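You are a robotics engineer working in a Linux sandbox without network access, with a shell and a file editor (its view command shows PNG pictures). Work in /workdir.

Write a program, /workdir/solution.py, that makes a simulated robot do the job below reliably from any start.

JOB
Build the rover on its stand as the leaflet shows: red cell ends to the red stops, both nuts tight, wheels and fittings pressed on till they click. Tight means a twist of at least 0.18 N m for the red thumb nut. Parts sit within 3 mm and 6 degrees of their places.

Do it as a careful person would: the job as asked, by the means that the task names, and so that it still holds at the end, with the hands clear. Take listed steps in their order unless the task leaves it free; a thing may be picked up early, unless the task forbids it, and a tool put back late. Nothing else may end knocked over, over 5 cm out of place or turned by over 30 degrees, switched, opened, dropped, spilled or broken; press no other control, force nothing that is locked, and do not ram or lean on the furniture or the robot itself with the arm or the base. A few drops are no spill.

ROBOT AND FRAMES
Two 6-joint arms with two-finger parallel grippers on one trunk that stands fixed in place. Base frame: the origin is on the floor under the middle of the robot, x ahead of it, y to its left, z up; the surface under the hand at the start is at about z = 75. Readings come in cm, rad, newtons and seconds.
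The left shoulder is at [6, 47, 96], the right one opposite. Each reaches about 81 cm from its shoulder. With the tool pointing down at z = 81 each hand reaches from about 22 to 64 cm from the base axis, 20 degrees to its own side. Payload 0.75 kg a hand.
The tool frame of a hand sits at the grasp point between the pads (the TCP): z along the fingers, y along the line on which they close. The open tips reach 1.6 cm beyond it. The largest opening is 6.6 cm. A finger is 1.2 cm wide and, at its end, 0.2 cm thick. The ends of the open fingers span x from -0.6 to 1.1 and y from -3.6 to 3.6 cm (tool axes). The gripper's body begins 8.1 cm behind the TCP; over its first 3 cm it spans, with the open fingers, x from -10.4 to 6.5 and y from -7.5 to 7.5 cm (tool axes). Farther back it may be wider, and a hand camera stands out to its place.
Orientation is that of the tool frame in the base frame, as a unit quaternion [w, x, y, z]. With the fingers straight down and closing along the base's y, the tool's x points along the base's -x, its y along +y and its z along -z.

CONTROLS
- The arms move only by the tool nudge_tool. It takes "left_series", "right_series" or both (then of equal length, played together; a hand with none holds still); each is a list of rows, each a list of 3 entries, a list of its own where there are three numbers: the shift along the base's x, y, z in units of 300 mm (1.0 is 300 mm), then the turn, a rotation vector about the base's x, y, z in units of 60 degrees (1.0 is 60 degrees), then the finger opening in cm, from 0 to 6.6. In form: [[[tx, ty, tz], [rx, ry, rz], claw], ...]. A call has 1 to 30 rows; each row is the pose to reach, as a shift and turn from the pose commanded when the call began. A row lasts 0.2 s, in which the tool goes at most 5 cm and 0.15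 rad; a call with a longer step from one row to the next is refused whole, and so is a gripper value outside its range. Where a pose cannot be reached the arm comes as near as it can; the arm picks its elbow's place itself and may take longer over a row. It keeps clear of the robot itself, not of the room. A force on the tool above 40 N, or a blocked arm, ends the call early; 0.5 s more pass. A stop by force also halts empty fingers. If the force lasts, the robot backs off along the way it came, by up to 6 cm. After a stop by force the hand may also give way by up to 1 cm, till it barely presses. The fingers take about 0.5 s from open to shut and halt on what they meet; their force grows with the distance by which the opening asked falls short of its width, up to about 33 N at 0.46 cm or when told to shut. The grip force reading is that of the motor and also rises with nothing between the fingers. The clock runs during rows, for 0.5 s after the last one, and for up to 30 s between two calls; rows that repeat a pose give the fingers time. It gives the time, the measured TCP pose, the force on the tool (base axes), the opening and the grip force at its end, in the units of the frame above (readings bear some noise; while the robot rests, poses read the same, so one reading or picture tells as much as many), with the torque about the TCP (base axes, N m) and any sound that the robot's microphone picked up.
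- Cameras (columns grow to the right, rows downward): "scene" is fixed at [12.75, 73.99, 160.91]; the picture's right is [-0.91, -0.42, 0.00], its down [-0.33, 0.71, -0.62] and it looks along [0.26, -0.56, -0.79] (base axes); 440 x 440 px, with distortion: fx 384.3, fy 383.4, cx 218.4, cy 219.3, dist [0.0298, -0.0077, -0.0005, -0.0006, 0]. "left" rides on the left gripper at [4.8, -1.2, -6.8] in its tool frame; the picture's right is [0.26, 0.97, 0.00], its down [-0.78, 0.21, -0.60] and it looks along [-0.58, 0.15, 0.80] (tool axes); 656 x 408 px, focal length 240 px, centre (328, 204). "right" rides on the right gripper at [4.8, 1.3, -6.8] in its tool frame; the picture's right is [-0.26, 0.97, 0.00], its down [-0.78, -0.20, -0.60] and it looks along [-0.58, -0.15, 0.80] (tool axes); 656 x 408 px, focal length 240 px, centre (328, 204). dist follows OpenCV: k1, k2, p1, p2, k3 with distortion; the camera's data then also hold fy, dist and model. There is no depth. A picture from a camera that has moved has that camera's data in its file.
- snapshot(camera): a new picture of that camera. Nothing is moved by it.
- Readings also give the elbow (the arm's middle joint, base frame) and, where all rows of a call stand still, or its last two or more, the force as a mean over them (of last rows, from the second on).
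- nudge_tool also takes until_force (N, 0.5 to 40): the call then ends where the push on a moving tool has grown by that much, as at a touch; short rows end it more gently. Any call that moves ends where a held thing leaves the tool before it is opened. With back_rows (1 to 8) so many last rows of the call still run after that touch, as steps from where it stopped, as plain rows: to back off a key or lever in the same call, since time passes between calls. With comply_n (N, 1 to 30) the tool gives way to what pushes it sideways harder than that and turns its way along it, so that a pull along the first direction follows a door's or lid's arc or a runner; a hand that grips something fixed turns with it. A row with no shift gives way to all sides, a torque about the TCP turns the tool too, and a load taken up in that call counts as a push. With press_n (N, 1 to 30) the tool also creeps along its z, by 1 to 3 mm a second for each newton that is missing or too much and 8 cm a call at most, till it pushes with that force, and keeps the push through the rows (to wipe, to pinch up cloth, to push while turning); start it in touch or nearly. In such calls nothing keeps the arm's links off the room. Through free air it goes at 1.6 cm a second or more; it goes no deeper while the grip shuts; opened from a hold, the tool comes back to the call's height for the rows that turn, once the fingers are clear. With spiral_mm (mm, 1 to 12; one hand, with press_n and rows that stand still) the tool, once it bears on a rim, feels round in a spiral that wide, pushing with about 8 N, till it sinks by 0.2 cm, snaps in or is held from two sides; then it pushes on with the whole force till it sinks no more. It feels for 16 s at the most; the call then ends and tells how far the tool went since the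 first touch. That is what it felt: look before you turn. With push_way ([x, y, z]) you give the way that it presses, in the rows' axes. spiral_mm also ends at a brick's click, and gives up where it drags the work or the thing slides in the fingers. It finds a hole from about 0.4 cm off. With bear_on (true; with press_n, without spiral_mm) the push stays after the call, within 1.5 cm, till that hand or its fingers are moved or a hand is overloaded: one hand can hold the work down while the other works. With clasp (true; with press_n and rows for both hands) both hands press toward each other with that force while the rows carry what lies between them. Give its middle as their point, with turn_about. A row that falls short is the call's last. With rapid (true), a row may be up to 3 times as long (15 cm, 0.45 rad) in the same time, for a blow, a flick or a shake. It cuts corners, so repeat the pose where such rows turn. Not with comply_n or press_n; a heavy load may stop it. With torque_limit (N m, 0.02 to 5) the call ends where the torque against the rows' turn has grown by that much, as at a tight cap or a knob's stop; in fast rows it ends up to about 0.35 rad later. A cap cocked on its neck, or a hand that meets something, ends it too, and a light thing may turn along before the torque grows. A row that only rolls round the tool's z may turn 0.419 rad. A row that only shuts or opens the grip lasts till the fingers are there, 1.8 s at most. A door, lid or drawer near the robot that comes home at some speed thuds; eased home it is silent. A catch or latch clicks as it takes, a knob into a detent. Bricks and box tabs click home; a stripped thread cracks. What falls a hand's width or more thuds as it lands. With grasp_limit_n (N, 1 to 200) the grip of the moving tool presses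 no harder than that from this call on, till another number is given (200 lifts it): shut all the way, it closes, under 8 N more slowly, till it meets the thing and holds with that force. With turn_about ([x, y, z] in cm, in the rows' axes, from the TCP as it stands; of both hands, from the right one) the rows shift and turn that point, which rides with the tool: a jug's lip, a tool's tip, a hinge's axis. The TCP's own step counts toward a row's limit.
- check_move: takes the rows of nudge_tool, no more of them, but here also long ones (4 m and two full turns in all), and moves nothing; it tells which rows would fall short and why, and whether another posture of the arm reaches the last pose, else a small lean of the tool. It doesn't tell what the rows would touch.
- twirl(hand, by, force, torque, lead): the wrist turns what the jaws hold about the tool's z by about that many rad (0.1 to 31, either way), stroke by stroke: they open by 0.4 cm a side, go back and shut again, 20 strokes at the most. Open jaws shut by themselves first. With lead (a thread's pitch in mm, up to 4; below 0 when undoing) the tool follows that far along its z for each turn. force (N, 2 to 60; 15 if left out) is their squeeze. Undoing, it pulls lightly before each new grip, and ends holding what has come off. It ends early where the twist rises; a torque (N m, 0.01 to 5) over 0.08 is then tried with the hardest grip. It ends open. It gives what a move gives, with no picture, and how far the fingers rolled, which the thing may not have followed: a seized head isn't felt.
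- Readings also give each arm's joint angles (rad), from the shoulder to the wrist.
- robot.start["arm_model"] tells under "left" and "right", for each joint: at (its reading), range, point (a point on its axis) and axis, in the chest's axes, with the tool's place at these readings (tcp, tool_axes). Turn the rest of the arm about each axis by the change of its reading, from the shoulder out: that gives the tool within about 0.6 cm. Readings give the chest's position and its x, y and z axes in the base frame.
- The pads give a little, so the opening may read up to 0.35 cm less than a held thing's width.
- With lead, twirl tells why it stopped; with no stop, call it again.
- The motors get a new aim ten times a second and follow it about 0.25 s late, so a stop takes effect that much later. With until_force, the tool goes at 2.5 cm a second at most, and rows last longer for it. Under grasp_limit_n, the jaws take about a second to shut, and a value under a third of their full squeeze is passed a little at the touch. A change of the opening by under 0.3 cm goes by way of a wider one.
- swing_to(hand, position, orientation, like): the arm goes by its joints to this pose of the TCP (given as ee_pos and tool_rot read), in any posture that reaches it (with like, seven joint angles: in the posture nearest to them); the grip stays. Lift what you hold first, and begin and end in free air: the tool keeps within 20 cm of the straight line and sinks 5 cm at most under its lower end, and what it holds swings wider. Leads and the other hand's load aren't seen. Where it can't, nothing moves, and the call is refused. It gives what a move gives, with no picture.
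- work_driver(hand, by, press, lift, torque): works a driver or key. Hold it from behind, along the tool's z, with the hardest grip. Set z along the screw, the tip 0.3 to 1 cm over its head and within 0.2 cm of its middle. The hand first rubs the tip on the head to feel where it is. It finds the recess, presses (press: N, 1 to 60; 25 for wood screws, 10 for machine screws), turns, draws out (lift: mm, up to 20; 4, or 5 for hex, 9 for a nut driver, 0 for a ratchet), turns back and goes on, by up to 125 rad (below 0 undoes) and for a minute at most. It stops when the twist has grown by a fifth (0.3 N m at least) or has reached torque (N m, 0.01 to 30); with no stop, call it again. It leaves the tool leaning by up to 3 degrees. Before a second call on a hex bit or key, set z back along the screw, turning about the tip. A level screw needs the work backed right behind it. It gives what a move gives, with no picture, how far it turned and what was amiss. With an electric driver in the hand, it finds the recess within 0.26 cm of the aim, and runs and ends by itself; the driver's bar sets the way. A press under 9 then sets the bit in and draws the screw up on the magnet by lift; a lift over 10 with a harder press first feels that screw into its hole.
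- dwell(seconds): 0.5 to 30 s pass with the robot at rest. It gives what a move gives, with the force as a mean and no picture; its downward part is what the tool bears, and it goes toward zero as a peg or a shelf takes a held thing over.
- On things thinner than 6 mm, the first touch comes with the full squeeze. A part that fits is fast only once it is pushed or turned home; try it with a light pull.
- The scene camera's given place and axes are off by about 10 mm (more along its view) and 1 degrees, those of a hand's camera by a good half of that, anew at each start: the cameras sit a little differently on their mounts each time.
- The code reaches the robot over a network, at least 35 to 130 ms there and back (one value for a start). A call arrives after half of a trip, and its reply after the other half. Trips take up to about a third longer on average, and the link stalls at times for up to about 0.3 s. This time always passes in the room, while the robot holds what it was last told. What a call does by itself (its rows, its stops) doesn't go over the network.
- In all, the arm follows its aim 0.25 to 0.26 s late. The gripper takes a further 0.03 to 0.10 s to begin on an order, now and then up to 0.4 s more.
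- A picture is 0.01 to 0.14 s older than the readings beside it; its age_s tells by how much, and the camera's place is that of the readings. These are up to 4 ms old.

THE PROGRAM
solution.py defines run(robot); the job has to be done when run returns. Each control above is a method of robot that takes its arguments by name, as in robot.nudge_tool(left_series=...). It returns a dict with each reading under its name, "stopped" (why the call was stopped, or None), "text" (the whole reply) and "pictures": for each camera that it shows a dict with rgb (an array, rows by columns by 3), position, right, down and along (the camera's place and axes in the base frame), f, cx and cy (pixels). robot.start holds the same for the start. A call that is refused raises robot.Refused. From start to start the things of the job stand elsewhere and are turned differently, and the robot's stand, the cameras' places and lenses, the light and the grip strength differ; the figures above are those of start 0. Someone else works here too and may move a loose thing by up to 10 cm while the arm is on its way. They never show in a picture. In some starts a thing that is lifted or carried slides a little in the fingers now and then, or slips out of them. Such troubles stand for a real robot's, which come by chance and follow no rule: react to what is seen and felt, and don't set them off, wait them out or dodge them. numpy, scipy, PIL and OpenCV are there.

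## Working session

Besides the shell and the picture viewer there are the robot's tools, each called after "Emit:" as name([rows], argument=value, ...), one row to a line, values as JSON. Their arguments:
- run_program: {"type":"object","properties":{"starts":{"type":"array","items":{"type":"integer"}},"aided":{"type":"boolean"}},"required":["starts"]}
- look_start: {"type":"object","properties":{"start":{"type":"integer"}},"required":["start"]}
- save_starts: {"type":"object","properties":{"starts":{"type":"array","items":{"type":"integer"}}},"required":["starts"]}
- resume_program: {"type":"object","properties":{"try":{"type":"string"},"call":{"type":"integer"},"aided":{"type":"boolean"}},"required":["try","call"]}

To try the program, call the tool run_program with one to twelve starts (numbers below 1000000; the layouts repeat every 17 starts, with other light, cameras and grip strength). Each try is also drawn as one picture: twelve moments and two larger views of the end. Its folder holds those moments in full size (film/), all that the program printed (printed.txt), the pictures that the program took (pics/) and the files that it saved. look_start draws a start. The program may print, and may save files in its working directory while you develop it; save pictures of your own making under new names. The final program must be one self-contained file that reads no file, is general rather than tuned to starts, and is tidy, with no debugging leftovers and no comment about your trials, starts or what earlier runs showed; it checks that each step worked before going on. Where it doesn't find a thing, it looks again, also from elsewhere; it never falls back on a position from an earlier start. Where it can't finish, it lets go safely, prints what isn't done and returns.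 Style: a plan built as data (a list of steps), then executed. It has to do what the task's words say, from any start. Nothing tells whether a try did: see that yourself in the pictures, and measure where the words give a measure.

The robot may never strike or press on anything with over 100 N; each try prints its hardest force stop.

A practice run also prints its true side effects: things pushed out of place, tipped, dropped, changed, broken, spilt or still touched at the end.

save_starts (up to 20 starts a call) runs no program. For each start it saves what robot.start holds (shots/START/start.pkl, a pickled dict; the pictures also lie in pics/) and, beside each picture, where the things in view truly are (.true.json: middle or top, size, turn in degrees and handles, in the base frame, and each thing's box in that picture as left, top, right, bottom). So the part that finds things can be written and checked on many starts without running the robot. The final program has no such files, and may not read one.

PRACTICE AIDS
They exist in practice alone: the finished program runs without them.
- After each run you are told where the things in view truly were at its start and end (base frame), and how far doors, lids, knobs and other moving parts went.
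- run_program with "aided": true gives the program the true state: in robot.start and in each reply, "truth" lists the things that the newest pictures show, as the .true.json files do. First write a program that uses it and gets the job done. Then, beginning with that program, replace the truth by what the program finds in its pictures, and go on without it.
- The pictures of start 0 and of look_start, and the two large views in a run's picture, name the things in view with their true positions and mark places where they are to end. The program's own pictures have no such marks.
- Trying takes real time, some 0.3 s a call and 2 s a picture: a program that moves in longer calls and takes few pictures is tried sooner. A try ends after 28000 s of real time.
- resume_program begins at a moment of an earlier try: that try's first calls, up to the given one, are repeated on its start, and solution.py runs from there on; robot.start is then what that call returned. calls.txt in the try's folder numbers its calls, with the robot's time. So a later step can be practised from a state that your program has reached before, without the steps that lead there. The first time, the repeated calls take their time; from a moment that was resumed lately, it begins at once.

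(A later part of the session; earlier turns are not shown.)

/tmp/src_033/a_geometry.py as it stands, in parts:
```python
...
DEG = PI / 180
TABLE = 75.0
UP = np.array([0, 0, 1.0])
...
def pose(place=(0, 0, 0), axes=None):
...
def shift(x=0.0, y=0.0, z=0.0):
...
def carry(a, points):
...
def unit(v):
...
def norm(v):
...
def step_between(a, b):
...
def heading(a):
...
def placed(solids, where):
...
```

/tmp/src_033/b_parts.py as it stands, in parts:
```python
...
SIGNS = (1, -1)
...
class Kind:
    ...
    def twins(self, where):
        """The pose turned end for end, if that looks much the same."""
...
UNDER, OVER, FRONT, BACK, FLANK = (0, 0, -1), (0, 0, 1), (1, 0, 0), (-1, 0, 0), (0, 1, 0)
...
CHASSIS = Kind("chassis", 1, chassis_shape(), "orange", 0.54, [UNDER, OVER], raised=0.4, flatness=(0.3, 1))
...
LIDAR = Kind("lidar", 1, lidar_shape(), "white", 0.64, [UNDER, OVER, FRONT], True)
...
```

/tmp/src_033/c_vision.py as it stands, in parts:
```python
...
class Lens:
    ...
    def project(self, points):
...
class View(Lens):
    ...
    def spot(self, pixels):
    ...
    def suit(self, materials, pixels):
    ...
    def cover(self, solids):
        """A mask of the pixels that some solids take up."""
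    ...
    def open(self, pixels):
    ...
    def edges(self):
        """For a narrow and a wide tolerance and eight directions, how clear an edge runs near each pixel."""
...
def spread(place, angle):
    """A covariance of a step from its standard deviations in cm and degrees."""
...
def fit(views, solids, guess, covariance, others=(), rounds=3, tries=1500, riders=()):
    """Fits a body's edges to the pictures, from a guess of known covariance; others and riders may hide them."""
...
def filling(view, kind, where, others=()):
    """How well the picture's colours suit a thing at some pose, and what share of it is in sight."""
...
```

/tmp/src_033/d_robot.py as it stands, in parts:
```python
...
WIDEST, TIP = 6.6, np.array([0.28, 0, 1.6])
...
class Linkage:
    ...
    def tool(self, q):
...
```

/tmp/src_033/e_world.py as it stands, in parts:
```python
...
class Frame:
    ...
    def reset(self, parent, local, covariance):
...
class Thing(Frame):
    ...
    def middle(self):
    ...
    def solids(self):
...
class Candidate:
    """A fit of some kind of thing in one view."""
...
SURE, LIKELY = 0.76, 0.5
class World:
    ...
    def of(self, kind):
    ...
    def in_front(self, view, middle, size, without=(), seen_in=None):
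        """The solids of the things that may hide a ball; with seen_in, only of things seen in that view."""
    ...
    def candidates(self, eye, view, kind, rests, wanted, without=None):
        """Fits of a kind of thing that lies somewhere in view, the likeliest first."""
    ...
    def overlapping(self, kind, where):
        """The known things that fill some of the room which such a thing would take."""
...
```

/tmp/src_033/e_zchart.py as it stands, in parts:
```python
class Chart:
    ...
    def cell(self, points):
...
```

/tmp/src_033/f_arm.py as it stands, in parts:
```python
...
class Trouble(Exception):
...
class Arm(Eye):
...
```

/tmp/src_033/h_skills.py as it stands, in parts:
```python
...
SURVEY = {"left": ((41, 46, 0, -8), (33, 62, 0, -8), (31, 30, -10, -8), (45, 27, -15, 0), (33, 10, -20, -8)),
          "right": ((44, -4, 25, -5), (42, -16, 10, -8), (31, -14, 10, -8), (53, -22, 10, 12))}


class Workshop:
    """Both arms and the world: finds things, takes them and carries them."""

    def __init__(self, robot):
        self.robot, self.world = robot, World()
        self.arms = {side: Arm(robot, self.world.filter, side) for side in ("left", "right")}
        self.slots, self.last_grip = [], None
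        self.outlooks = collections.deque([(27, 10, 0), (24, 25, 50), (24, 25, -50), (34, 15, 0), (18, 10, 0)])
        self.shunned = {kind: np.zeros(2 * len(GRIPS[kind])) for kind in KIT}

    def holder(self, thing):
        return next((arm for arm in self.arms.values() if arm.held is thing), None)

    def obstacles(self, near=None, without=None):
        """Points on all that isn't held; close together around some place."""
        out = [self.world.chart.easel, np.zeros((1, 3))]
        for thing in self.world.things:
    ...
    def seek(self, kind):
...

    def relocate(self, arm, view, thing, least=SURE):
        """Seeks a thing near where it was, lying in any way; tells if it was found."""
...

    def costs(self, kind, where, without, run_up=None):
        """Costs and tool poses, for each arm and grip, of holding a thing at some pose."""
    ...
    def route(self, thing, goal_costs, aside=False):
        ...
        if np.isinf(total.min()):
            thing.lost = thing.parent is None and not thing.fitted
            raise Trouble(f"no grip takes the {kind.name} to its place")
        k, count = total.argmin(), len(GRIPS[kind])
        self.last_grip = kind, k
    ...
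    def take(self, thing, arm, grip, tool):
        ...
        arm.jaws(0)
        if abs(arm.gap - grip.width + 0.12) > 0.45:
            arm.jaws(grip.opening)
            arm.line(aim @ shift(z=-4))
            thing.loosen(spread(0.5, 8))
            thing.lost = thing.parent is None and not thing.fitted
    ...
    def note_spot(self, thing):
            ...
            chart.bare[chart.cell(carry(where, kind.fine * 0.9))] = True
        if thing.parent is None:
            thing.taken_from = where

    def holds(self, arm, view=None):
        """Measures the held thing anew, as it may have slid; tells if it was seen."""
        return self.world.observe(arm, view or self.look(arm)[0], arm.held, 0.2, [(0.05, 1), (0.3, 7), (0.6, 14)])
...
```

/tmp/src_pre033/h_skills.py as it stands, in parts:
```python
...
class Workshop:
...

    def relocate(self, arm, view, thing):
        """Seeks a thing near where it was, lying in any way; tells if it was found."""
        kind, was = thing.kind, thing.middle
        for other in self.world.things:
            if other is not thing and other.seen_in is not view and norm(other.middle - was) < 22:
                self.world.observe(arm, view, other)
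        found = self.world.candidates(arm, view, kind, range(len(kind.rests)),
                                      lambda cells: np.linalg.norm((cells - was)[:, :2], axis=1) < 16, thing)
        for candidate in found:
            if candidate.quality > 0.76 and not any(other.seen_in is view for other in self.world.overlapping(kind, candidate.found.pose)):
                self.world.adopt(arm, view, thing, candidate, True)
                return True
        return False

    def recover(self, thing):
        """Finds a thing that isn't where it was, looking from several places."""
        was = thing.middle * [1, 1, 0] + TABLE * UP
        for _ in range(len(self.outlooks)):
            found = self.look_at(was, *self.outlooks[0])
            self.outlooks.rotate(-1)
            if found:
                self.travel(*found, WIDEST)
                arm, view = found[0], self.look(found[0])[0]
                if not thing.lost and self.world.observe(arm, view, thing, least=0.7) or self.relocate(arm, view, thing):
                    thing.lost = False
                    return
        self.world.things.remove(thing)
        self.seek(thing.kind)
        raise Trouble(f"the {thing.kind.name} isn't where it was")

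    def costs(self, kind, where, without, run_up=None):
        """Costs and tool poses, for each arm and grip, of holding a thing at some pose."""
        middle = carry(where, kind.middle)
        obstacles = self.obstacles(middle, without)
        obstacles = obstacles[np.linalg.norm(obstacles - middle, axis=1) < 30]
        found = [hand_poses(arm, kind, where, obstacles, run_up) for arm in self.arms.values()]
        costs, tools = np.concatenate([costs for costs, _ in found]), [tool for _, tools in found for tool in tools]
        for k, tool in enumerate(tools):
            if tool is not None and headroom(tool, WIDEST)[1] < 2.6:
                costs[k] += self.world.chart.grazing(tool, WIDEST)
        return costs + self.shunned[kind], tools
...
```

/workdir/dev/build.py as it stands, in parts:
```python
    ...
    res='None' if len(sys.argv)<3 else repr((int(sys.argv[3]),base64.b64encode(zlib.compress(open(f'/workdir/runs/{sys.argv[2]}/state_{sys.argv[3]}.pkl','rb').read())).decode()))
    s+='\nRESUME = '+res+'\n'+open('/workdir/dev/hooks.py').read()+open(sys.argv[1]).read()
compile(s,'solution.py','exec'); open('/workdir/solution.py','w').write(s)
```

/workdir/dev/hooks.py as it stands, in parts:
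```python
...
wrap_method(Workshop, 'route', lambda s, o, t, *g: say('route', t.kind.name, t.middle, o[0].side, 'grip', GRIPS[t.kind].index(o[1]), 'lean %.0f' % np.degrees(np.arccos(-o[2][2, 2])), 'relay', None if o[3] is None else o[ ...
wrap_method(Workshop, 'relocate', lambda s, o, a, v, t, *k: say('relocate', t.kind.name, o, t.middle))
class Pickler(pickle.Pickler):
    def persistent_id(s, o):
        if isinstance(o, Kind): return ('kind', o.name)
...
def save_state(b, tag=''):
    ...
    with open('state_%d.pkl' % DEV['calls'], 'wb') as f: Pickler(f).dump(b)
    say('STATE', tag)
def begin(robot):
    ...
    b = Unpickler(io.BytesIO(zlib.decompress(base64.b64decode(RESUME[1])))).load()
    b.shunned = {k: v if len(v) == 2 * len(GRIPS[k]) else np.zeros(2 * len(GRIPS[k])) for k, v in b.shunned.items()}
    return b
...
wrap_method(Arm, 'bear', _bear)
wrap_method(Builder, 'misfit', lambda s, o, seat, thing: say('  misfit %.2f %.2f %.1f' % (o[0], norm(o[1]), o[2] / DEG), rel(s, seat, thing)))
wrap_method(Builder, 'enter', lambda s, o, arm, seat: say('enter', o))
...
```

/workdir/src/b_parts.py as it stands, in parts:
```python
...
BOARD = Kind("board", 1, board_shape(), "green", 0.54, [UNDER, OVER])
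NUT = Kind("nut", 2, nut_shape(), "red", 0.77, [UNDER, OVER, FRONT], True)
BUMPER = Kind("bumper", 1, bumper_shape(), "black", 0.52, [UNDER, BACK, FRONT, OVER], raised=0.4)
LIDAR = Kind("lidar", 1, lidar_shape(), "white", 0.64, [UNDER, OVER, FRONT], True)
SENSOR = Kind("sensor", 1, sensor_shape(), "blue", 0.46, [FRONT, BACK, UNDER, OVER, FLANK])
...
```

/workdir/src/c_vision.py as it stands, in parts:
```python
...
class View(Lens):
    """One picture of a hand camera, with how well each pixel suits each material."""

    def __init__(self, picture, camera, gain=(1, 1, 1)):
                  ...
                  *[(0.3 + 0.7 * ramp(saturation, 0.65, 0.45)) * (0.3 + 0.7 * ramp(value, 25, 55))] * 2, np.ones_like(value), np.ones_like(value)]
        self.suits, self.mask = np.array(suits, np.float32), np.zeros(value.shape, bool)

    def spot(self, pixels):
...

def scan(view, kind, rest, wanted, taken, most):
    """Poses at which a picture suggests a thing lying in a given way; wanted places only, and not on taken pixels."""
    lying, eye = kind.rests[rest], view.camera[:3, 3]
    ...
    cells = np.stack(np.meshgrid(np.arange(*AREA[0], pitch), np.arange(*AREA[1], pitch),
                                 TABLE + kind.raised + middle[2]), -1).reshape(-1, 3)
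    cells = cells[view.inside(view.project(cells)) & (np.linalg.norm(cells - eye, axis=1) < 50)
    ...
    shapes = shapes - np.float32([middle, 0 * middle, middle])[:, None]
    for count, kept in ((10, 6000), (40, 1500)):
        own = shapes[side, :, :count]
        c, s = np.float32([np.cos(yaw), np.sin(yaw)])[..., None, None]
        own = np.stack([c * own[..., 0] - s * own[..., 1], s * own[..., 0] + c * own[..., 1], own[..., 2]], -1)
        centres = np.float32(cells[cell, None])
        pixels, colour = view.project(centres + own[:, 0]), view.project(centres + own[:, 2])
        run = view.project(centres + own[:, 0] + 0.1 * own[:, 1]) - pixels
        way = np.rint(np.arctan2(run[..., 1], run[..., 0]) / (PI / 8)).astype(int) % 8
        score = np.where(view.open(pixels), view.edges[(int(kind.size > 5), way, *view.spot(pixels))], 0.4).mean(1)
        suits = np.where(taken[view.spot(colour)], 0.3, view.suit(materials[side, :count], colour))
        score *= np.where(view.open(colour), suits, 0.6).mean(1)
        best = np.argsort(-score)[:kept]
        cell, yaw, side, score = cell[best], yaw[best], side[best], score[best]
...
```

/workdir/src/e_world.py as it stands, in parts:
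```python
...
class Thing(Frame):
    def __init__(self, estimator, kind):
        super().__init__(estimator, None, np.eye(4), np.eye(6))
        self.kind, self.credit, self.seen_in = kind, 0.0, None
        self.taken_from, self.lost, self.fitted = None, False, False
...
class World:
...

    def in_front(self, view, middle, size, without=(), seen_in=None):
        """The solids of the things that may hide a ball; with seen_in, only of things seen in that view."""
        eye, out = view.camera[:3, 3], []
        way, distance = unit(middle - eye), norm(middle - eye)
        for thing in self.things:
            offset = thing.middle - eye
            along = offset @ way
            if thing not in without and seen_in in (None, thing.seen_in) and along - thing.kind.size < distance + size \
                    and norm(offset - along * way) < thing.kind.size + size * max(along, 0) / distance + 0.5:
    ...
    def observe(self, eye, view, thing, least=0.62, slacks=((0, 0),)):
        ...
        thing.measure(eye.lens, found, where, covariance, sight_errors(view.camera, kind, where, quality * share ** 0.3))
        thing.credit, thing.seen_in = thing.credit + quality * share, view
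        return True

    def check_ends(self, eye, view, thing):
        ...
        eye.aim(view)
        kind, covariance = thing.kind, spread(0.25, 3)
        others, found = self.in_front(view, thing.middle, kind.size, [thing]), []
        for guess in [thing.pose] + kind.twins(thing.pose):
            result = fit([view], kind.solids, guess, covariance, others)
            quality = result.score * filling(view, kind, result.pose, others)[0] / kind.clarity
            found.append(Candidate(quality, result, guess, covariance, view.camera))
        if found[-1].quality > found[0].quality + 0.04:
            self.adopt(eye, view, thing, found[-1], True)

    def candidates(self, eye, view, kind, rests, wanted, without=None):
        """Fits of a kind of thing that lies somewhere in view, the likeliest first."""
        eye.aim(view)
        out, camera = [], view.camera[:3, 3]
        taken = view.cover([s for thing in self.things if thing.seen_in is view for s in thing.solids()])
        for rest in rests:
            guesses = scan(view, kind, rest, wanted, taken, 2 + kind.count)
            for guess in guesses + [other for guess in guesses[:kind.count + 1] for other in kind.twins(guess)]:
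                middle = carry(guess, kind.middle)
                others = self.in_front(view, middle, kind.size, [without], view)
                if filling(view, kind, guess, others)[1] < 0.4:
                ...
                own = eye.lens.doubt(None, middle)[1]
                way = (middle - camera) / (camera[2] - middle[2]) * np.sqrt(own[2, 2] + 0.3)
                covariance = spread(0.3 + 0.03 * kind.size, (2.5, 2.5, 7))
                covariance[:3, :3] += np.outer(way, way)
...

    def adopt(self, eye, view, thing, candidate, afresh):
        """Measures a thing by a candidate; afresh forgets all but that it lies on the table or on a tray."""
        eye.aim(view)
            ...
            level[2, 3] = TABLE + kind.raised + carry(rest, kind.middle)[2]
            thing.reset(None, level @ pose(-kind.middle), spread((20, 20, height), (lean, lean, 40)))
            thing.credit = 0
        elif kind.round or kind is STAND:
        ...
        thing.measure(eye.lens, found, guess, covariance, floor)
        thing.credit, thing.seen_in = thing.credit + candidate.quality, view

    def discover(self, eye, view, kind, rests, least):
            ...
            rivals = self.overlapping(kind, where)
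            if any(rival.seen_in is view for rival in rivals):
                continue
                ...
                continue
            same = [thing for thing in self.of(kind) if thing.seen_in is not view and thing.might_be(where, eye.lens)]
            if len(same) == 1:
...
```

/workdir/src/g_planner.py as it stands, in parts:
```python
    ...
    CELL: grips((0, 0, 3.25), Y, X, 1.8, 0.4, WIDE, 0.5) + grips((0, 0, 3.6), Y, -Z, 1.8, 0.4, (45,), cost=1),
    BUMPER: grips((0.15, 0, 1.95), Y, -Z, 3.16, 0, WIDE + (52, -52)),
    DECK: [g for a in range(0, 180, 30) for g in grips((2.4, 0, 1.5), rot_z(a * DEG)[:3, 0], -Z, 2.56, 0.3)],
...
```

```bash
cd /workdir; cp -r src /tmp/src_pre34; cat > /tmp/e1.py <<'EOF'
exec(open('dev/sub.py').read())
sub('c_vision',
"""        self.suits, self.mask = np.array(suits, np.float32), np.zeros(value.shape, bool)
""",
"""        self.suits, self.mask, self.seen = np.array(suits, np.float32), np.zeros(value.shape, bool), []
""",
'''    """One picture of a hand camera, with how well each pixel suits each material."""''',
'''    """One picture of a hand camera, with how well each pixel suits each material, and the things seen in it."""''',
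'''def scan(view, kind, rest, wanted, taken, most):
    """Poses at which a picture suggests a thing lying in a given way; wanted places only, and not on taken pixels."""''',
'''def scan(view, kind, rest, rise, wanted, taken, most):
    """Poses at which a picture suggests a thing lying in a given way and height; wanted places only, and not on taken pixels."""''',
"TABLE + kind.raised + middle[2]), -1)", "TABLE + kind.raised + rise + middle[2]), -1)",
"""    for count, kept in ((10, 6000), (40, 1500)):
        own = shapes[side, :, :count]
        c, s = np.float32([np.cos(yaw), np.sin(yaw)])[..., None, None]
        own = np.stack([c * own[..., 0] - s * own[..., 1], s * own[..., 0] + c * own[..., 1], own[..., 2]], -1)
        centres = np.float32(cells[cell, None])
""",
"""
    def rate(some, count):
        own = shapes[side[some], :, :count]
        c, s = np.float32([np.cos(yaw[some]), np.sin(yaw[some])])[..., None, None]
        own = np.stack([c * own[..., 0] - s * own[..., 1], s * own[..., 0] + c * own[..., 1], own[..., 2]], -1)
        centres = np.float32(cells[cell[some], None])
""",
"""        score = np.where(view.open(pixels), view.edges[(int(kind.size > 5), way, *view.spot(pixels))], 0.4).mean(1)
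        suits = np.where(taken[view.spot(colour)], 0.3, view.suit(materials[side, :count], colour))
        score *= np.where(view.open(colour), suits, 0.6).mean(1)
""",
"""        edges = np.where(view.open(pixels), view.edges[(int(kind.size > 5), way, *view.spot(pixels))], 0.4)
        suits = np.where(taken[view.spot(colour)], 0.3, view.suit(materials[side[some], :count], colour))
        return edges.mean(1) * np.where(view.open(colour), suits, 0.6).mean(1)

    for count, kept in ((10, 6000), (40, 1500)):
        score = np.concatenate([rate(slice(k, k + 20000), count) for k in range(0, len(cell), 20000)])
""")
sub('e_world',
"self.kind, self.credit, self.seen_in = kind, 0.0, None", "self.kind, self.credit = kind, 0.0",
'''    def in_front(self, view, middle, size, without=(), seen_in=None):
        """The solids of the things that may hide a ball; with seen_in, only of things seen in that view."""''',
'''    def in_front(self, view, middle, size, without=(), only_seen=False):
        """The solids of the things that may hide a ball."""''',
"""        for thing in self.things:
            offset = thing.middle - eye
""","""        for thing in view.seen if only_seen else self.things:
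            offset = thing.middle - eye
""",
"if thing not in without and seen_in in (None, thing.seen_in) and along", "if thing not in without and along",
"""        thing.credit, thing.seen_in = thing.credit + quality * share, view
        return True
""",
"""        thing.credit += quality * share
        view.seen += [thing] * (thing not in view.seen)
        return True

    def refit(self, view, thing, guess, covariance):
        \"\"\"A thing's fit from a guess, or None if it would be out of sight there.\"\"\"
        kind = thing.kind
        others = self.in_front(view, carry(guess, kind.middle), kind.size, [thing])
        if filling(view, kind, guess, others)[1] < 0.3:
            return None
        found = fit([view], kind.solids, guess, covariance, others)
        return Candidate(found.score * filling(view, kind, found.pose, others)[0] / kind.clarity, found, guess, covariance, view.camera)
""",
"""        kind, covariance = thing.kind, spread(0.25, 3)
        others, found = self.in_front(view, thing.middle, kind.size, [thing]), []
        for guess in [thing.pose] + kind.twins(thing.pose):
            result = fit([view], kind.solids, guess, covariance, others)
            quality = result.score * filling(view, kind, result.pose, others)[0] / kind.clarity
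            found.append(Candidate(quality, result, guess, covariance, view.camera))
        if found[-1].quality > found[0].quality + 0.04:
            self.adopt(eye, view, thing, found[-1], True)
""",
"""        found = [self.refit(view, thing, guess, spread(0.25, 3)) for guess in [thing.pose] + thing.kind.twins(thing.pose)]
        if None not in found and found[-1].quality > found[0].quality + 0.04:
            self.adopt(eye, view, thing, found[-1], True, True)
""",
'''    def candidates(self, eye, view, kind, rests, wanted, without=None):
        """Fits of a kind of thing that lies somewhere in view, the likeliest first."""''',
'''    def candidates(self, eye, view, kind, rests, wanted, without=None, rise=0.0, tilt=2.5):
        """Fits of a kind of thing that lies in view, at some rise over the table and give or take a tilt; the likeliest first."""''',
"taken = view.cover([s for thing in self.things if thing.seen_in is view for s in thing.solids()])",
"taken = view.cover([s for thing in view.seen for s in thing.solids() if not rise or s.corners[:, 2].max() > TABLE + rise + 1.5])",
"scan(view, kind, rest, wanted, taken, 2 + kind.count)", "scan(view, kind, rest, rise, wanted, taken, 2 + kind.count)",
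"[without], view)", "[without], True)",
"np.sqrt(own[2, 2] + 0.3)", "np.sqrt(own[2, 2] + (0.8 if rise else 0.3))",
"(2.5, 2.5, 7))", "(tilt, tilt, 7))",
'''    def adopt(self, eye, view, thing, candidate, afresh):
        """Measures a thing by a candidate; afresh forgets all but that it lies on the table or on a tray."""''',
'''    def nearby(self, eye, view, thing, fallen):
        """Fits of a thing near where it was; a fallen one may lie aslant, or upon others."""
        kind, was, out = thing.kind, thing.middle, []
        others = [other for other in self.things if other is not thing and norm(other.middle - was) < 18 + other.kind.size]
        for other in others:
            if other not in view.seen:
                self.observe(eye, view, other)
        points = np.concatenate([np.zeros((1, 3))] + [carry(other.pose, other.kind.coarse) for other in others])
        for rise in (0, 2.5, 5, 7.5) if fallen else (0,):
            props = cKDTree(points[(points[:, 2] > TABLE + rise - 1) | (points[:, 2] == 0), :2])

            def wanted(cells):
                return (np.linalg.norm((cells - was)[:, :2], axis=1) < 16) & ((props.query(cells[:, :2])[0] < 0.7 * kind.size) | (rise == 0))

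            out += self.candidates(eye, view, kind, range(len(kind.rests)), wanted, thing, rise, 7 if fallen else 2.5)
        return out

    def adopt(self, eye, view, thing, candidate, afresh, fallen=False):
        """Measures a thing by a candidate; afresh forgets all but that it lies level on the table, which a fallen one need not."""''',
"""            thing.reset(None, level @ pose(-kind.middle), spread((20, 20, height), (lean, lean, 40)))
""",
"""            if fallen:
                off = step_between(level, found.pose @ pose(kind.middle))
                height, lean = max(height, 3 * (abs(off[2]) - 0.7)), max(lean, 3 * (norm(off[3:]) / DEG - lean - 1))
            thing.reset(None, level @ pose(-kind.middle), spread((20, 20, height), (lean, lean, 40)))
""",
"""        thing.credit, thing.seen_in = thing.credit + candidate.quality, view
""",
"""        thing.credit += candidate.quality
        view.seen += [thing] * (thing not in view.seen)
""",
"if any(rival.seen_in is view for rival in rivals):", "if any(rival in view.seen for rival in rivals):",
"if thing.seen_in is not view and thing.might_be", "if thing not in view.seen and thing.might_be",
)
src=open('src/h_skills.py').read()
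a=src.index('    def relocate(self'); b=src.index('    def costs(self')
src=src[:a]+'''    def relocate(self, arm, view, thing):
        """Seeks a thing on the table near where it was; tells if it was found."""
        for candidate in self.world.nearby(arm, view, thing, False):
            rivals = self.world.overlapping(thing.kind, candidate.found.pose)
            if candidate.quality > SURE and not any(rival in view.seen for rival in rivals):
                self.world.adopt(arm, view, thing, candidate, True)
                return True
        return False

    def weigh(self, views, thing, guess):
        """How well a guess at a thing's pose suits some views, and its fit in the last one that shows it."""
        kind, fits = thing.kind, []
        for view in views:
            fits += filter(None, [self.world.refit(view, thing, guess, spread(0.45, 4))])
        rivals = [rival for rival in self.world.overlapping(kind, guess) if rival is not thing and any(rival in view.seen for view in views)]
        if not fits or any(rival.kind is kind for rival in rivals):
            return 0, None
        return sum(found.quality for found in fits) / max(len(fits), 1.3) - 0.15 * bool(rivals), fits[-1]

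    def recover(self, thing):
        """Finds a thing that isn't where it was, by the pose that best suits pictures from several places."""
        kind, aim, views, rated = thing.kind, thing.middle * [1, 1, 0] + TABLE * UP, [], []
        for outlook, least in zip(OUTLOOKS, (np.inf, SURE, SURE - 0.04, SURE - 0.1, SURE - 0.15, LIKELY)):
            found = self.look_at(aim, *outlook)
            if not found:
                continue
            self.travel(*found, WIDEST)
            arm, view = found[0], self.look(found[0])[0]
            if not thing.lost and self.world.observe(arm, view, thing, SURE - 0.06):
                return
            views.append(view)
            fresh = sorted(self.world.nearby(arm, view, thing, True), key=lambda candidate: -candidate.quality)
            guesses = distinct(kind, [candidate.found.pose for candidate in [best for _, best in rated[:3]] + fresh])[:9]
            guesses += [twin for guess in guesses[:4] for twin in kind.twins(guess)]
            rated = sorted(filter(lambda entry: entry[0], (self.weigh(views, thing, guess) for guess in guesses)), key=lambda entry: -entry[0])
            for merit, best in rated[:1]:
                if merit > least and best.camera is view.camera:
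                    self.world.adopt(arm, view, thing, best, True, True)
                    thing.lost = False
                    return
                aim = carry(best.found.pose, kind.middle) if merit > LIKELY else aim
        self.world.things.remove(thing)
        self.seek(kind)
        raise Trouble(f"the {kind.name} isn't where it was")

'''+src[b:]
open('src/h_skills.py','w').write(src)
sub('h_skills',
"""        self.outlooks = collections.deque([(27, 10, 0), (24, 25, 50), (24, 25, -50), (34, 15, 0), (18, 10, 0)])
""","",
"self.slots, self.last_grip = [], None", "self.slots, self.clutter, self.last_grip = [], [], None",
"out = [self.world.chart.easel, np.zeros((1, 3))]", "out = [self.world.chart.easel, np.zeros((1, 3)), *self.clutter]",
"""(53, -22, 10, 12))}

""","""(53, -22, 10, 12))}
# Distances, slants and swings from which a lost thing is looked for.
OUTLOOKS = (29, 15, 0), (25, 28, 50), (25, 28, -50), (35, 20, 0), (22, 10, 25), (24, 38, 0)


def distinct(kind, poses):
    \"\"\"Some poses of a thing, less those that are much like an earlier one.\"\"\"
    out, axes = [], [2] if kind.round else [0, 1, 2]
    for where in poses:
        if not any(norm(carry(where, kind.middle) - carry(other, kind.middle)) < 0.6
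                   and (where[:3, axes] * other[:3, axes]).sum(0).min() > 0.99 for other in out):
            out.append(where)
    return out

""",
"""        if abs(arm.gap - grip.width + 0.12) > 0.45:
            arm.jaws(grip.opening)
            arm.line(aim @ shift(z=-4))
""",
"""        loose, excess = thing.parent is None and not thing.fitted, arm.gap - grip.width
        if not -0.57 < excess < (0.08 if loose else 0.33):
            arm.jaws(grip.opening)
            arm.line(aim @ shift(z=-4))
            if loose and 0 < excess < 0.7:
                self.note_rim(aim, grip)
""",
"""            thing.lost = thing.parent is None and not thing.fitted
            raise Trouble(f"the fingers missed the {kind.name}")
""",
"""            thing.lost = loose
            raise Trouble(f"the fingers don't close on the {kind.name} alone")
""",
"""    def holds(self, arm, view=None):
""",
"""    def note_rim(self, tool, grip):
        \"\"\"Remembers that something low, like a tray's rim, runs by one of the open fingers of a tool.\"\"\"
        along = unit(np.cross(tool[:3, 1], UP))
        tips = carry(tool, TIP + np.outer(SIGNS, Y) * (grip.opening / 2 + 0.1))
        self.clutter.append(np.array([tip + a * along + b * UP for tip in tips for a in np.arange(-3, 3.1, 0.4) for b in (0, 0.4, 0.8)]))

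    def holds(self, arm, view=None):
""",
"""        if thing.parent is None:
            thing.taken_from = where
""",
"""        if thing.parent is None and (thing.taken_from is None or carry(where, kind.hull.corners)[:, 2].min() < TABLE + 1.2):
            thing.taken_from = where
""")
sub('g_planner',
"BUMPER: grips((0.15, 0, 1.95), Y, -Z, 3.16, 0, WIDE + (52, -52)),",
"BUMPER: [g for lean in WIDE + (52,) for g in grips((0.2 + max(-lean, 0) / 75, 0, 1.95), Y, -Z, 3.16, 0, [lean])],")
EOF
python /tmp/e1.py; grep -n "seen_in\|collections\|outlooks" src/*.py dev/*.py; cat /tmp/c3.py; cat dev/sim.py
```

```text
src/a_geometry.py:5:import collections
dev/qbench.py:3:import collections,glob,re
dev/qbench.py:4:S=collections.defaultdict(list); rng=np.random.default_rng(0)
dev/qbench.py:10:    by=collections.defaultdict(dict)
exec(open('/workdir/dev/redo.py').read())
ims=[]
for run,st,cs,side,kind in (('033_start63',1513,(1515,1517),'left',LIDAR),('033_start41',743,(745,748),'right',LIDAR),('033_start45',26,(44,),'left',CHASSIS)):
  for c in cs:
    b=state(run,st); arm,v=put(b,run,c,side); t=b.world.of(kind)[0]; was=t.middle if kind is LIDAR else np.array([40,48,77.])
    for o in b.world.things:
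        if o is not t and norm(o.middle-was)<22: b.world.observe(arm,v,o)
    t0=time.time(); C=b.world.candidates(arm,v,kind,range(len(kind.rests)),lambda cells:np.linalg.norm((cells-was)[:,:2],axis=1)<16,t)
    print(run,c,'%.1fs'%(time.time()-t0),[(round(k.quality,2),carry(k.found.pose,kind.middle).round(1).tolist(),round(k.found.pose[2,2],2)) for k in C[:3]])
    ims.append(draw(v,placed(kind.solids,C[0].found.pose) if C else t.solids(),scale=.7,crop=[0,0,656,408],text=str(c)))
montage(ims,3)
# stand-in with drawn pictures and simple holding; usage: sim.py start [event=call ...]
import sys,os,pickle,numpy as np,time
N=int(sys.argv[1]); os.makedirs(f'/tmp/sim{N}',exist_ok=True); os.chdir(f'/tmp/sim{N}')
G={'__name__':'sol'}; exec(compile(open('/workdir/solution.py').read(),'solution.py','exec'),G); globals().update({k:v for k,v in G.items() if k[:2]!='__'})
COL=dict(orange=(205,90,35),red=(200,35,30),blue=(35,95,190),teal=(25,125,112),green=(25,105,50),yellow=(205,160,30),wood=(190,140,80),black=(15,15,17),slate=(50,50,58),white=(215,212,200),metal=(190,190,195),steel=(100,105,115),faint=(120,115,90),open=(0,0,0),paper=(215,205,185))
class Robot:
    class Refused(Exception): pass
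    def __init__(s,n):
        s.start=pickle.load(open(f'/workdir/shots/{n}/start.pkl','rb')); s.r={k:v for k,v in s.start.items()}; s.r['text']=''; s.r['stopped']=None; s.pics=0; s.n=0
        s.T={k:Linkage(k).tool(np.delete(s.r[k+'_joint angles'],2)) for k in ('left','right')}; s.rng=np.random.default_rng(n)
        s.off={k:s.rng.normal(size=6)*1.3*DEG for k in s.T}; s.held={k:None for k in s.T}; s.mount={}; s.nom={}
        for k in s.T:
            p=s.start['pictures'][k]; s.nom[k]=inv(s.T[k])@camera_of(p); s.mount[k]=moved(inv(s.T[k])@pose(p['position'],Rotation.from_matrix(np.array([p['right'],p['down'],p['along']]).T).as_matrix()),s.rng.normal(size=6)*[.2,.2,.3,.005,.005,.005])
        kinds={k.name:k for k in G.values() if isinstance(k,Kind)}; s.things=[]
        for k in kinds.values():
            for name,where,credit in sorted([t for t in pickle.load(open(f'/workdir/dev/sv/sv{n}.pkl','rb'))[0] if t[0]==k.name],key=lambda t:-t[2])[:k.count]: s.things.append([k,s.lay(k,where)])
        s.events={int(a.split('=')[1]):a.split('=')[0] for a in sys.argv[2:]}; s.due=None
    def lay(s,k,where,floor=None):
        rest=max(k.rests,key=lambda r:r[2,:3]@where[2,:3]); m=carry(where,k.middle)
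        out=pose(m,turn_onto(where[:3,:3]@rest[2,:3],UP)@where[:3,:3]); out[2,3]=TABLE+(k.raised if floor is None else floor)+carry(rest,k.middle)[2]
        return out@pose(-k.middle)
    def true(s,side): L=Linkage(side); return L.tool(L.joints(s.T[side])+s.off[side])
    def nudge_tool(s,**kw):
        s.n+=1; s.r['stopped']=None; s.due=s.events.get(s.n,s.due)
        for side in s.T:
            rows=kw.get(side+'_series')
            if not rows: continue
            assert len(rows)<=30; last=s.T[side]
            for p,w,c in rows:
                T=moved(s.T[side],np.r_[np.array(p)*30,np.array(w)*PI/3]); d=step_between(last,T); assert norm(d[:3])<=5 and (norm(d[3:])<=.15 or norm(d[:3])<1e-6 and norm(d[3:])<.419),d; last=T
            q=Linkage(side).joints(T)
            if norm(Linkage(side).tool(q)[:3,3]-T[:3,3])>.05: print('  out of reach',s.n)
            far=norm((T-s.T[side])[:3,3])>8
            s.T[side]=T; s.r[side+'_joint angles']=list(np.insert(q,2,0)); s.r[side+'_ee_pos']=list(T[:3,3]); tool=s.true(side); h=s.held[side]
            if h: h[0][1]=tool@h[1]
            if h and s.due=='drop' and far:
                k=h[0][0]; h[0][1]=s.lay(k,pose((36,30+s.rng.uniform(-3,3),75))@rot_z(s.rng.uniform(0,6))@k.rests[s.rng.integers(len(k.rests))],0); s.held[side]=h=None; s.due=None; s.r['stopped']='the thing left the fingers'; print('  dropped',k.name)
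            if h and s.due=='slide' and far: h[1]=pose(TIP)@rot_y(.15)@shift(z=.2)@pose(-TIP)@h[1]; h[0][1]=tool@h[1]; s.due=None; print('  slid',h[0][0].name)
            if not h and s.due=='move' and far:
                t=min(s.things,key=lambda t:norm(carry(t[1],t[0].middle)-T[:3,3])); t[1]=s.lay(t[0],pose((36,28,0))@rot_z(1)@pose(-t[1][:3,3]*[1,1,0])@t[1]); s.due=None; print('  moved',t[0].name)
            if h and c>h[2]+.1: s.held[side]=h=None
            if not h and c<s.r[side+'_finger_gap']-.1:
                for t in s.things:
                    P=carry(inv(tool)@t[1],t[0].points); P=P[(np.abs(P[:,0]-.28)<.6)&(P[:,2]<1.6)&(P[:,2]>.3)&(np.abs(P[:,1])<s.r[side+'_finger_gap']/2+.05)]
                    if len(P)>1 and np.ptp(P[:,1])>c and (not h or len(P)>h[3]): h=[t,inv(tool)@t[1],np.ptp(P[:,1]),len(P)]
                s.held[side]=h
            s.r[side+'_finger_gap']=h[2]-.05 if h else c
            s.r['time_s']+=len(rows)*.2+.6
        return dict(s.r)
    def snapshot(s,camera):
        s.pics+=1; tool=s.true(camera); L=Lens(tool@s.mount[camera],240.2,(328,204),(408,656)); eye=L.camera[:3,3]; gap=s.r[camera+'_finger_gap']
        rays=L.rays(np.stack(np.meshgrid(np.arange(656),np.arange(408)),-1)); depth=np.full((408,656),1e9); im=np.zeros((408,656,3),np.float32)+(135,138,128)
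        for so in [x for k,w in s.things for x in placed(k.solids,w)]+placed(fingers(gap)+knuckles(gap),tool):
            z=(so.corners-eye)@L.camera[:3,2]
            if z.max()<.5: continue
            px=L.project(so.corners); lo=np.clip(px.min(0),0,(656,408)).astype(int); hi=np.clip(px.max(0)+2,0,(656,408)).astype(int); sl=np.s_[lo[1]:hi[1],lo[0]:hi[0]]
            if (hi<=lo).any(): continue
            d,i,nrm=cast([so],eye,rays[sl].reshape(-1,3)); d=d.reshape(depth[sl].shape); m=d<depth[sl]; depth[sl][m]=d[m]
            im[sl][m]=np.outer(.72+.28*nrm[m.ravel()]@unit([-.4,.5,1]),COL[so.material])
        im=cv2.GaussianBlur(im,(0,0),.8)+s.rng.normal(size=im.shape)*1.5
        C=s.T[camera]@s.nom[camera]; return dict(text='taken',stopped=None,pictures={camera:dict(rgb=im.clip(0,255).astype(np.uint8),f=240.2,cx=328,cy=204,position=C[:3,3],right=C[:3,0],down=C[:3,1],along=C[:3,2])})
    def __getattr__(s,k): return lambda **kw: dict(s.r)
Arm.PLAY=Arm.PLAY_PER_CM=np.zeros(6); Arm.SAG=np.zeros(6); Arm.STIFFNESS=np.ones(6)*1e9
R=Robot(N); t=time.time(); G['run'](R); print(N,'sim %.0fs pics %d cpu %.0fs'%(R.r['time_s'],R.pics,time.time()-t))
```

```bash
cd /workdir; sed -i '/^import collections$/d' src/a_geometry.py; python - <<'EOF'
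s=open('dev/hooks.py').read()
s=s.replace("wrap_method(Workshop, 'relocate', lambda s, o, a, v, t, *k: say('relocate', t.kind.name, o, t.middle))",
"""wrap_method(Workshop, 'relocate', lambda s, o, a, v, t, *k: say('relocate', t.kind.name, o, t.middle))
wrap_method(Workshop, 'weigh', lambda s, o, v, t, g: o[0] > 0.45 and say('  weigh', len(v), t.kind.name, '%.2f' % o[0], carry(o[1].found.pose, t.kind.middle), 'x', o[1].found.pose[:3, 0], 'z', o[1].found.pose[:3, 2]))
wrap_method(Workshop, 'recover', lambda s, o, t: say('recovered', t.kind.name, t.middle, 'z', t.pose[:3, 2]))""")
s=s.replace("say('STATE', tag)","say('STATE', tag, 'rss %d MB' % (__import__('resource').getrusage(0).ru_maxrss / 1024))")
s=s.replace("    b.shunned = {k","    b.clutter = getattr(b, 'clutter', [])\n    b.shunned = {k")
open('dev/hooks.py','w').write(s)
EOF
python dev/build.py dev/t1.py; cat > /tmp/c3.py <<'EOF'
exec(open('/workdir/dev/redo.py').read())
import resource
ims=[]
for run,st,cs,side,kind in (('033_start63',1513,(1515,1517),'left',LIDAR),('033_start41',743,(745,748),'right',LIDAR),('033_start45',26,(44,),'left',CHASSIS)):
  b=state(run,st); b.clutter=[]; t=b.world.of(kind)[0]; views=[]; rated=[]
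  if kind is CHASSIS: t.local[:2,3]=(40,48)
  for c in cs:
    arm,v=put(b,run,c,side); views.append(v); t0=time.time()
    fresh=sorted(b.world.nearby(arm,v,t,True),key=lambda c:-c.quality); t1=time.time()
    guesses = distinct(kind, [candidate.found.pose for candidate in [best for _, best in rated[:3]] + fresh])[:9]
    guesses += [twin for guess in guesses[:4] for twin in kind.twins(guess)]
    rated = sorted(filter(lambda entry: entry[0], (b.weigh(views, t, guess) for guess in guesses)), key=lambda entry: -entry[0])
    print(run,c,'%.1fs %.1fs'%(t1-t0,time.time()-t1),len(fresh),'rss',resource.getrusage(0).ru_maxrss//1024)
    for m,k in rated[:4]: print('   %.2f %.2f'%(m,k.quality),carry(k.found.pose,kind.middle).round(1),k.found.pose[:3,2].round(2),'%.0f'%(heading(k.found.pose)/DEG))
    ims.append(draw(v,placed(kind.solids,rated[0][1].found.pose) if rated else t.solids(),scale=.7,crop=[0,0,656,408],text=str(c)))
montage(ims,3)
EOF
python /tmp/c3.py
```

```text
033_start63 1515 1.0s 0.2s 9 rss 300
   0.28 0.36 [40.8 -0.9 79. ] [-0.24  0.37  0.9 ] 10
   0.27 0.35 [44.5 -2.9 75.9] [-0.11  0.32  0.94] -7
   0.23 0.29 [40.8 -1.7 78.1] [ 0.01 -0.17 -0.99] -158
   0.20 0.27 [46.  -2.8 76.5] [ 0.1  -0.29 -0.95] -170
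033_start63 1517 1.3s 0.3s 22 rss 341
   1.07 1.17 [43.2  9.1 77.4] [ 0.36  0.12 -0.92] -167
   1.03 0.91 [43.4  9.3 76.9] [-0.35 -0.27  0.9 ] -3
   0.37 0.39 [39.5 -1.5 79.6] [-0.21  0.38  0.9 ] 9
   0.33 0.34 [40.1 -2.1 78.5] [ 0.25 -0.27 -0.93] -158
033_start41 745 1.2s 0.2s 21 rss 364
   0.40 0.52 [ 52.3 -22.5  74.5] [-0.01  1.   -0.08] -99
   0.37 0.48 [58.4 -3.6 72.8] [ 0.96  0.04 -0.27] 160
   0.31 0.40 [59.3 -1.9 76.7] [ 0.97  0.04 -0.24] 157
   0.25 0.33 [60.8 -2.5 78.2] [-0.97  0.01  0.25] -173
033_start41 748 0.9s 0.3s 23 rss 400
   1.23 1.22 [ 73.7 -17.8  76.6] [ 0.02 -0.01  1.  ] -3
   1.01 1.00 [ 72.4 -18.   78.3] [ 0.73 -0.03 -0.68] 177
   0.99 0.90 [ 73.1 -17.9  77.6] [ 0.46 -0.02 -0.89] -159
   0.87 0.80 [ 73.7 -17.9  77.6] [-0.26  0.03 -0.97] 173
033_start45 44 6.0s 0.6s 64 rss 400
   0.81 1.05 [43.8 52.8 81.2] [-0.01 -0.12  0.99] -134
   0.81 1.05 [43.8 52.8 81.2] [-0.01 -0.11  0.99] -134
   0.67 0.87 [43.8 53.2 77.6] [ 0.01  0.12 -0.99] -134
   0.66 0.86 [45.1 54.2 81.3] [-0.01 -0.12  0.99] 46
```

```bash
cd /workdir; cat > /tmp/c4.py <<'EOF'
exec(open('/workdir/dev/redo.py').read())
ims=[]
run='033_start63'; b=state(run,1513); b.clutter=[]; kind=LIDAR; t=b.world.of(kind)[0]
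arm,v=put(b,run,1517,'left')
fresh=sorted(b.world.nearby(arm,v,t,True),key=lambda c:-c.quality)
up=[c for c in fresh if c.found.pose[2,2]>0][0]; dn=[c for c in fresh if c.found.pose[2,2]<0][0]
px=v.project(carry(up.found.pose,kind.middle)); crop=[int(px[0]-50),int(px[1]-50),int(px[0]+50),int(px[1]+50)]
for c in (None,up,dn): ims.append(draw(v,placed(kind.solids,c.found.pose) if c else [],scale=3.5,crop=crop,text='%.2f'%c.quality if c else ''))
montage(ims,3)
EOF
python /tmp/c4.py; ls runs/033_start63 | head -30; grep -n "scanner\|lidar" runs/033_start63/*.txt | grep -v "log.txt" | head
```

```text
calls.txt
film
film.png
fits.pkl
log.txt
pics
printed.txt
replies.pkl
solution.py
state_0.pkl
state_103.pkl
state_1077.pkl
state_1108.pkl
state_1130.pkl
state_1237.pkl
state_1266.pkl
state_1381.pkl
state_1433.pkl
state_146.pkl
state_1463.pkl
state_1513.pkl
state_190.pkl
state_22.pkl
state_239.pkl
state_24.pkl
state_291.pkl
state_342.pkl
state_62.pkl
views.pklTraceback (most recent call last):
  File "/tmp/c4.py", line 8, in <module>
    for c in (None,up,dn): ims.append(draw(v,placed(kind.solids,c.found.pose) if c else [],scale=3.5,crop=crop,text='%.2f'%c.quality if c else ''))
                                      ~~~~^^^^^^^^^^^^^^^^^^^^^^^^^^^^^^^^^^^^^^^^^^^^^^^^^^^^^^^^^^^^^^^^^^^^^^^^^^^^^^^^^^^^^^^^^^^^^^^^^^^^^^^^
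  File "<string>", line 7, in draw
  File "/workdir/src/c_vision.py", line 99, in __init__
    lines = np.concatenate(lines)
ValueError: need at least one array to concatenate
```

View /workdir/v.png

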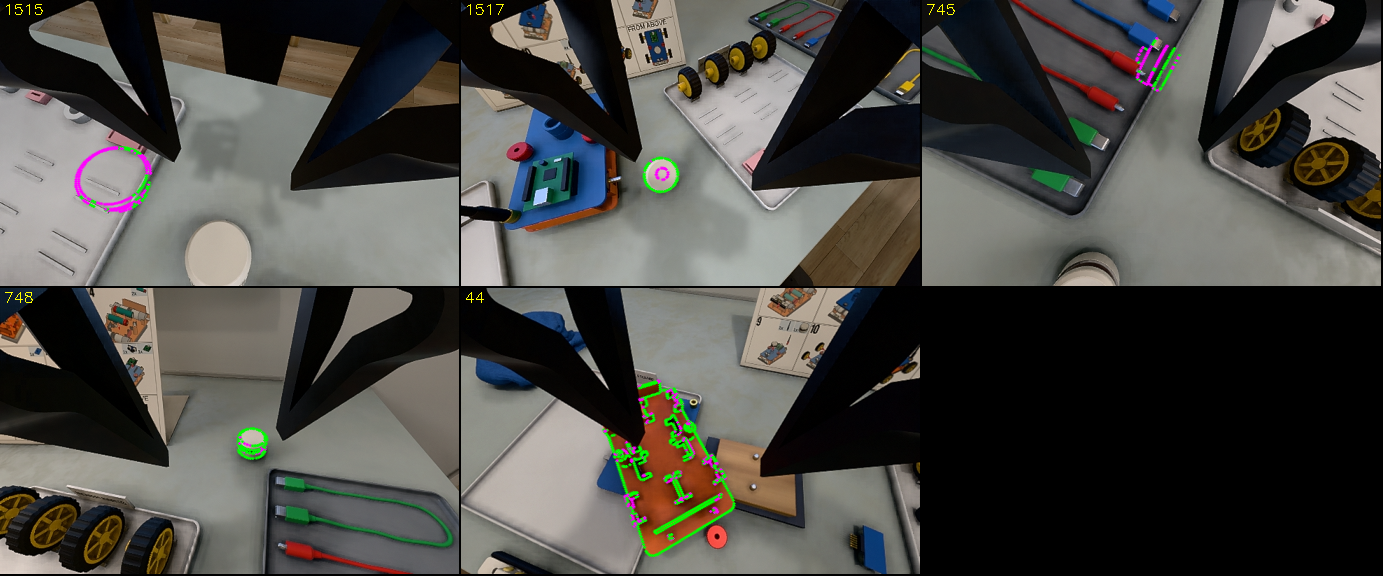

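```bash
cd /workdir; sed -i 's/placed(kind.solids,c.found.pose) if c else \[\]/placed(kind.solids,c.found.pose if c else shift(x=12)@up.found.pose)/' /tmp/c4.py; cat >> /tmp/c4.py <<'EOF'
print('ray',unit(v.camera[:3,3]-carry(up.found.pose,kind.middle)))
for c in fresh[:8]: print(round(c.quality,2),carry(c.found.pose,kind.middle).round(1),c.found.pose[:3,2].round(2))
EOF
python /tmp/c4.py
```

```text
ray [-0.37  0.01  0.93]
1.13 [43.2  9.1 77.3] [ 0.33  0.1  -0.94]
1.11 [43.5  9.3 76.8] [-0.39 -0.24  0.89]
0.41 [32.8 -1.3 78.6] [-0.21 -0.02 -0.98]
0.32 [44.2  9.1 75.3] [-0.88 -0.28  0.39]
0.25 [43.   8.8 76.8] [ 0.93  0.32 -0.19]
0.23 [50.9 -3.1 82.3] [0.1  0.98 0.2 ]
0.21 [54.6 -1.8 77.5] [-0.06 -0.38 -0.92]
0.2 [50.6 -0.5 80.7] [0.17 0.27 0.95]
```

View /workdir/v.png

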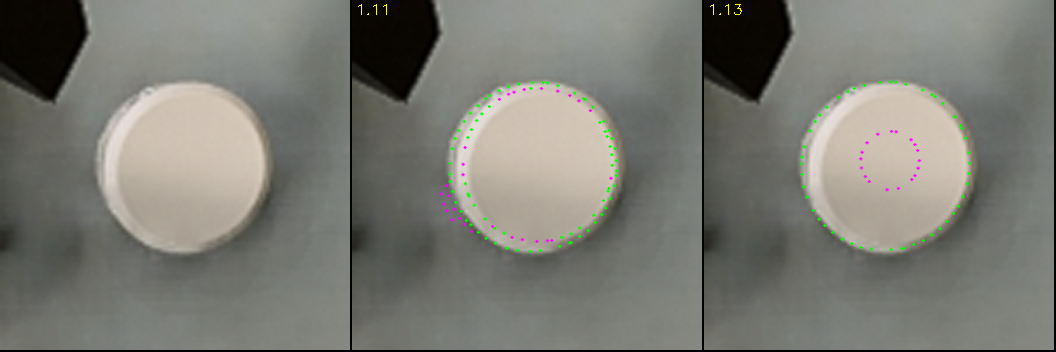

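```bash
cd /workdir; python - <<'EOF'
exec(open('dev/sub.py').read())
sub('b_parts','"white", 0.64, [UNDER, OVER, FRONT], True)','"white", 0.64, [UNDER, (0.6, 0, -1), OVER, FRONT], True)',
'"red", 0.77, [UNDER, OVER, FRONT], True)','"red", 0.77, [UNDER, OVER, (1.5, 0, -1), FRONT], True)')
sub('h_skills','OUTLOOKS = (29, 15, 0), (25, 28, 50), (25, 28, -50), (35, 20, 0), (22, 10, 25), (24, 38, 0)','OUTLOOKS = (29, 12, 0), (25, 33, 55), (25, 33, -55), (35, 20, 0), (22, 10, 25), (24, 40, 0)')
EOF
python dev/build.py dev/t1.py; ls dev/sv | tr '\n' ' '; (timeout 550 python dev/sim.py 5 drop=32 move=100 drop=150 > /tmp/s5.txt 2>&1 &  timeout 550 python dev/sim.py 8 drop=60 drop=200 move=420 > /tmp/s8.txt 2>&1; wait); cat /tmp/s5.txt /tmp/s8.txt; grep -h "weigh\|recovered\|TROUBLE\|relocate" /tmp/sim5/log.txt /tmp/sim8/log.txt | cut -c1-170 | head -70
```

```text
chart17.pkl chart18.pkl chart20.pkl chart21.pkl chart22.pkl chart23.pkl chart24.pkl chart25.pkl chart27.pkl chart28.pkl chart31.pkl chart33.pkl sv17.pkl sv18.pkl sv20.pkl sv21.pkl sv22.pkl sv23.pkl sv24.pkl sv25.pkl sv27.pkl sv28.pkl sv31.pkl sv33.pkl Traceback (most recent call last):
  File "/workdir/dev/sim.py", line 64, in <module>
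    R=Robot(N); t=time.time(); G['run'](R); print(N,'sim %.0fs pics %d cpu %.0fs'%(R.r['time_s'],R.pics,time.time()-t))
  File "/workdir/dev/sim.py", line 16, in __init__
    for name,where,credit in sorted([t for t in pickle.load(open(f'/workdir/dev/sv/sv{n}.pkl','rb'))[0] if t[0]==k.name],key=lambda t:-t[2])[:k.count]: s.things.append([k,s.lay(k,where)])
                                                            ~~~~^^^^^^^^^^^^^^^^^^^^^^^^^^^^^^^^^^^
FileNotFoundError: [Errno 2] No such file or directory: '/workdir/dev/sv/sv5.pkl'
Traceback (most recent call last):
  File "/workdir/dev/sim.py", line 64, in <module>
    R=Robot(N); t=time.time(); G['run'](R); print(N,'sim %.0fs pics %d cpu %.0fs'%(R.r['time_s'],R.pics,time.time()-t))
  File "/workdir/dev/sim.py", line 16, in __init__
    for name,where,credit in sorted([t for t in pickle.load(open(f'/workdir/dev/sv/sv{n}.pkl','rb'))[0] if t[0]==k.name],key=lambda t:-t[2])[:k.count]: s.things.append([k,s.lay(k,where)])
                                                            ~~~~^^^^^^^^^^^^^^^^^^^^^^^^^^^^^^^^^^^
FileNotFoundError: [Errno 2] No such file or directory: '/workdir/dev/sv/sv8.pkl'
```

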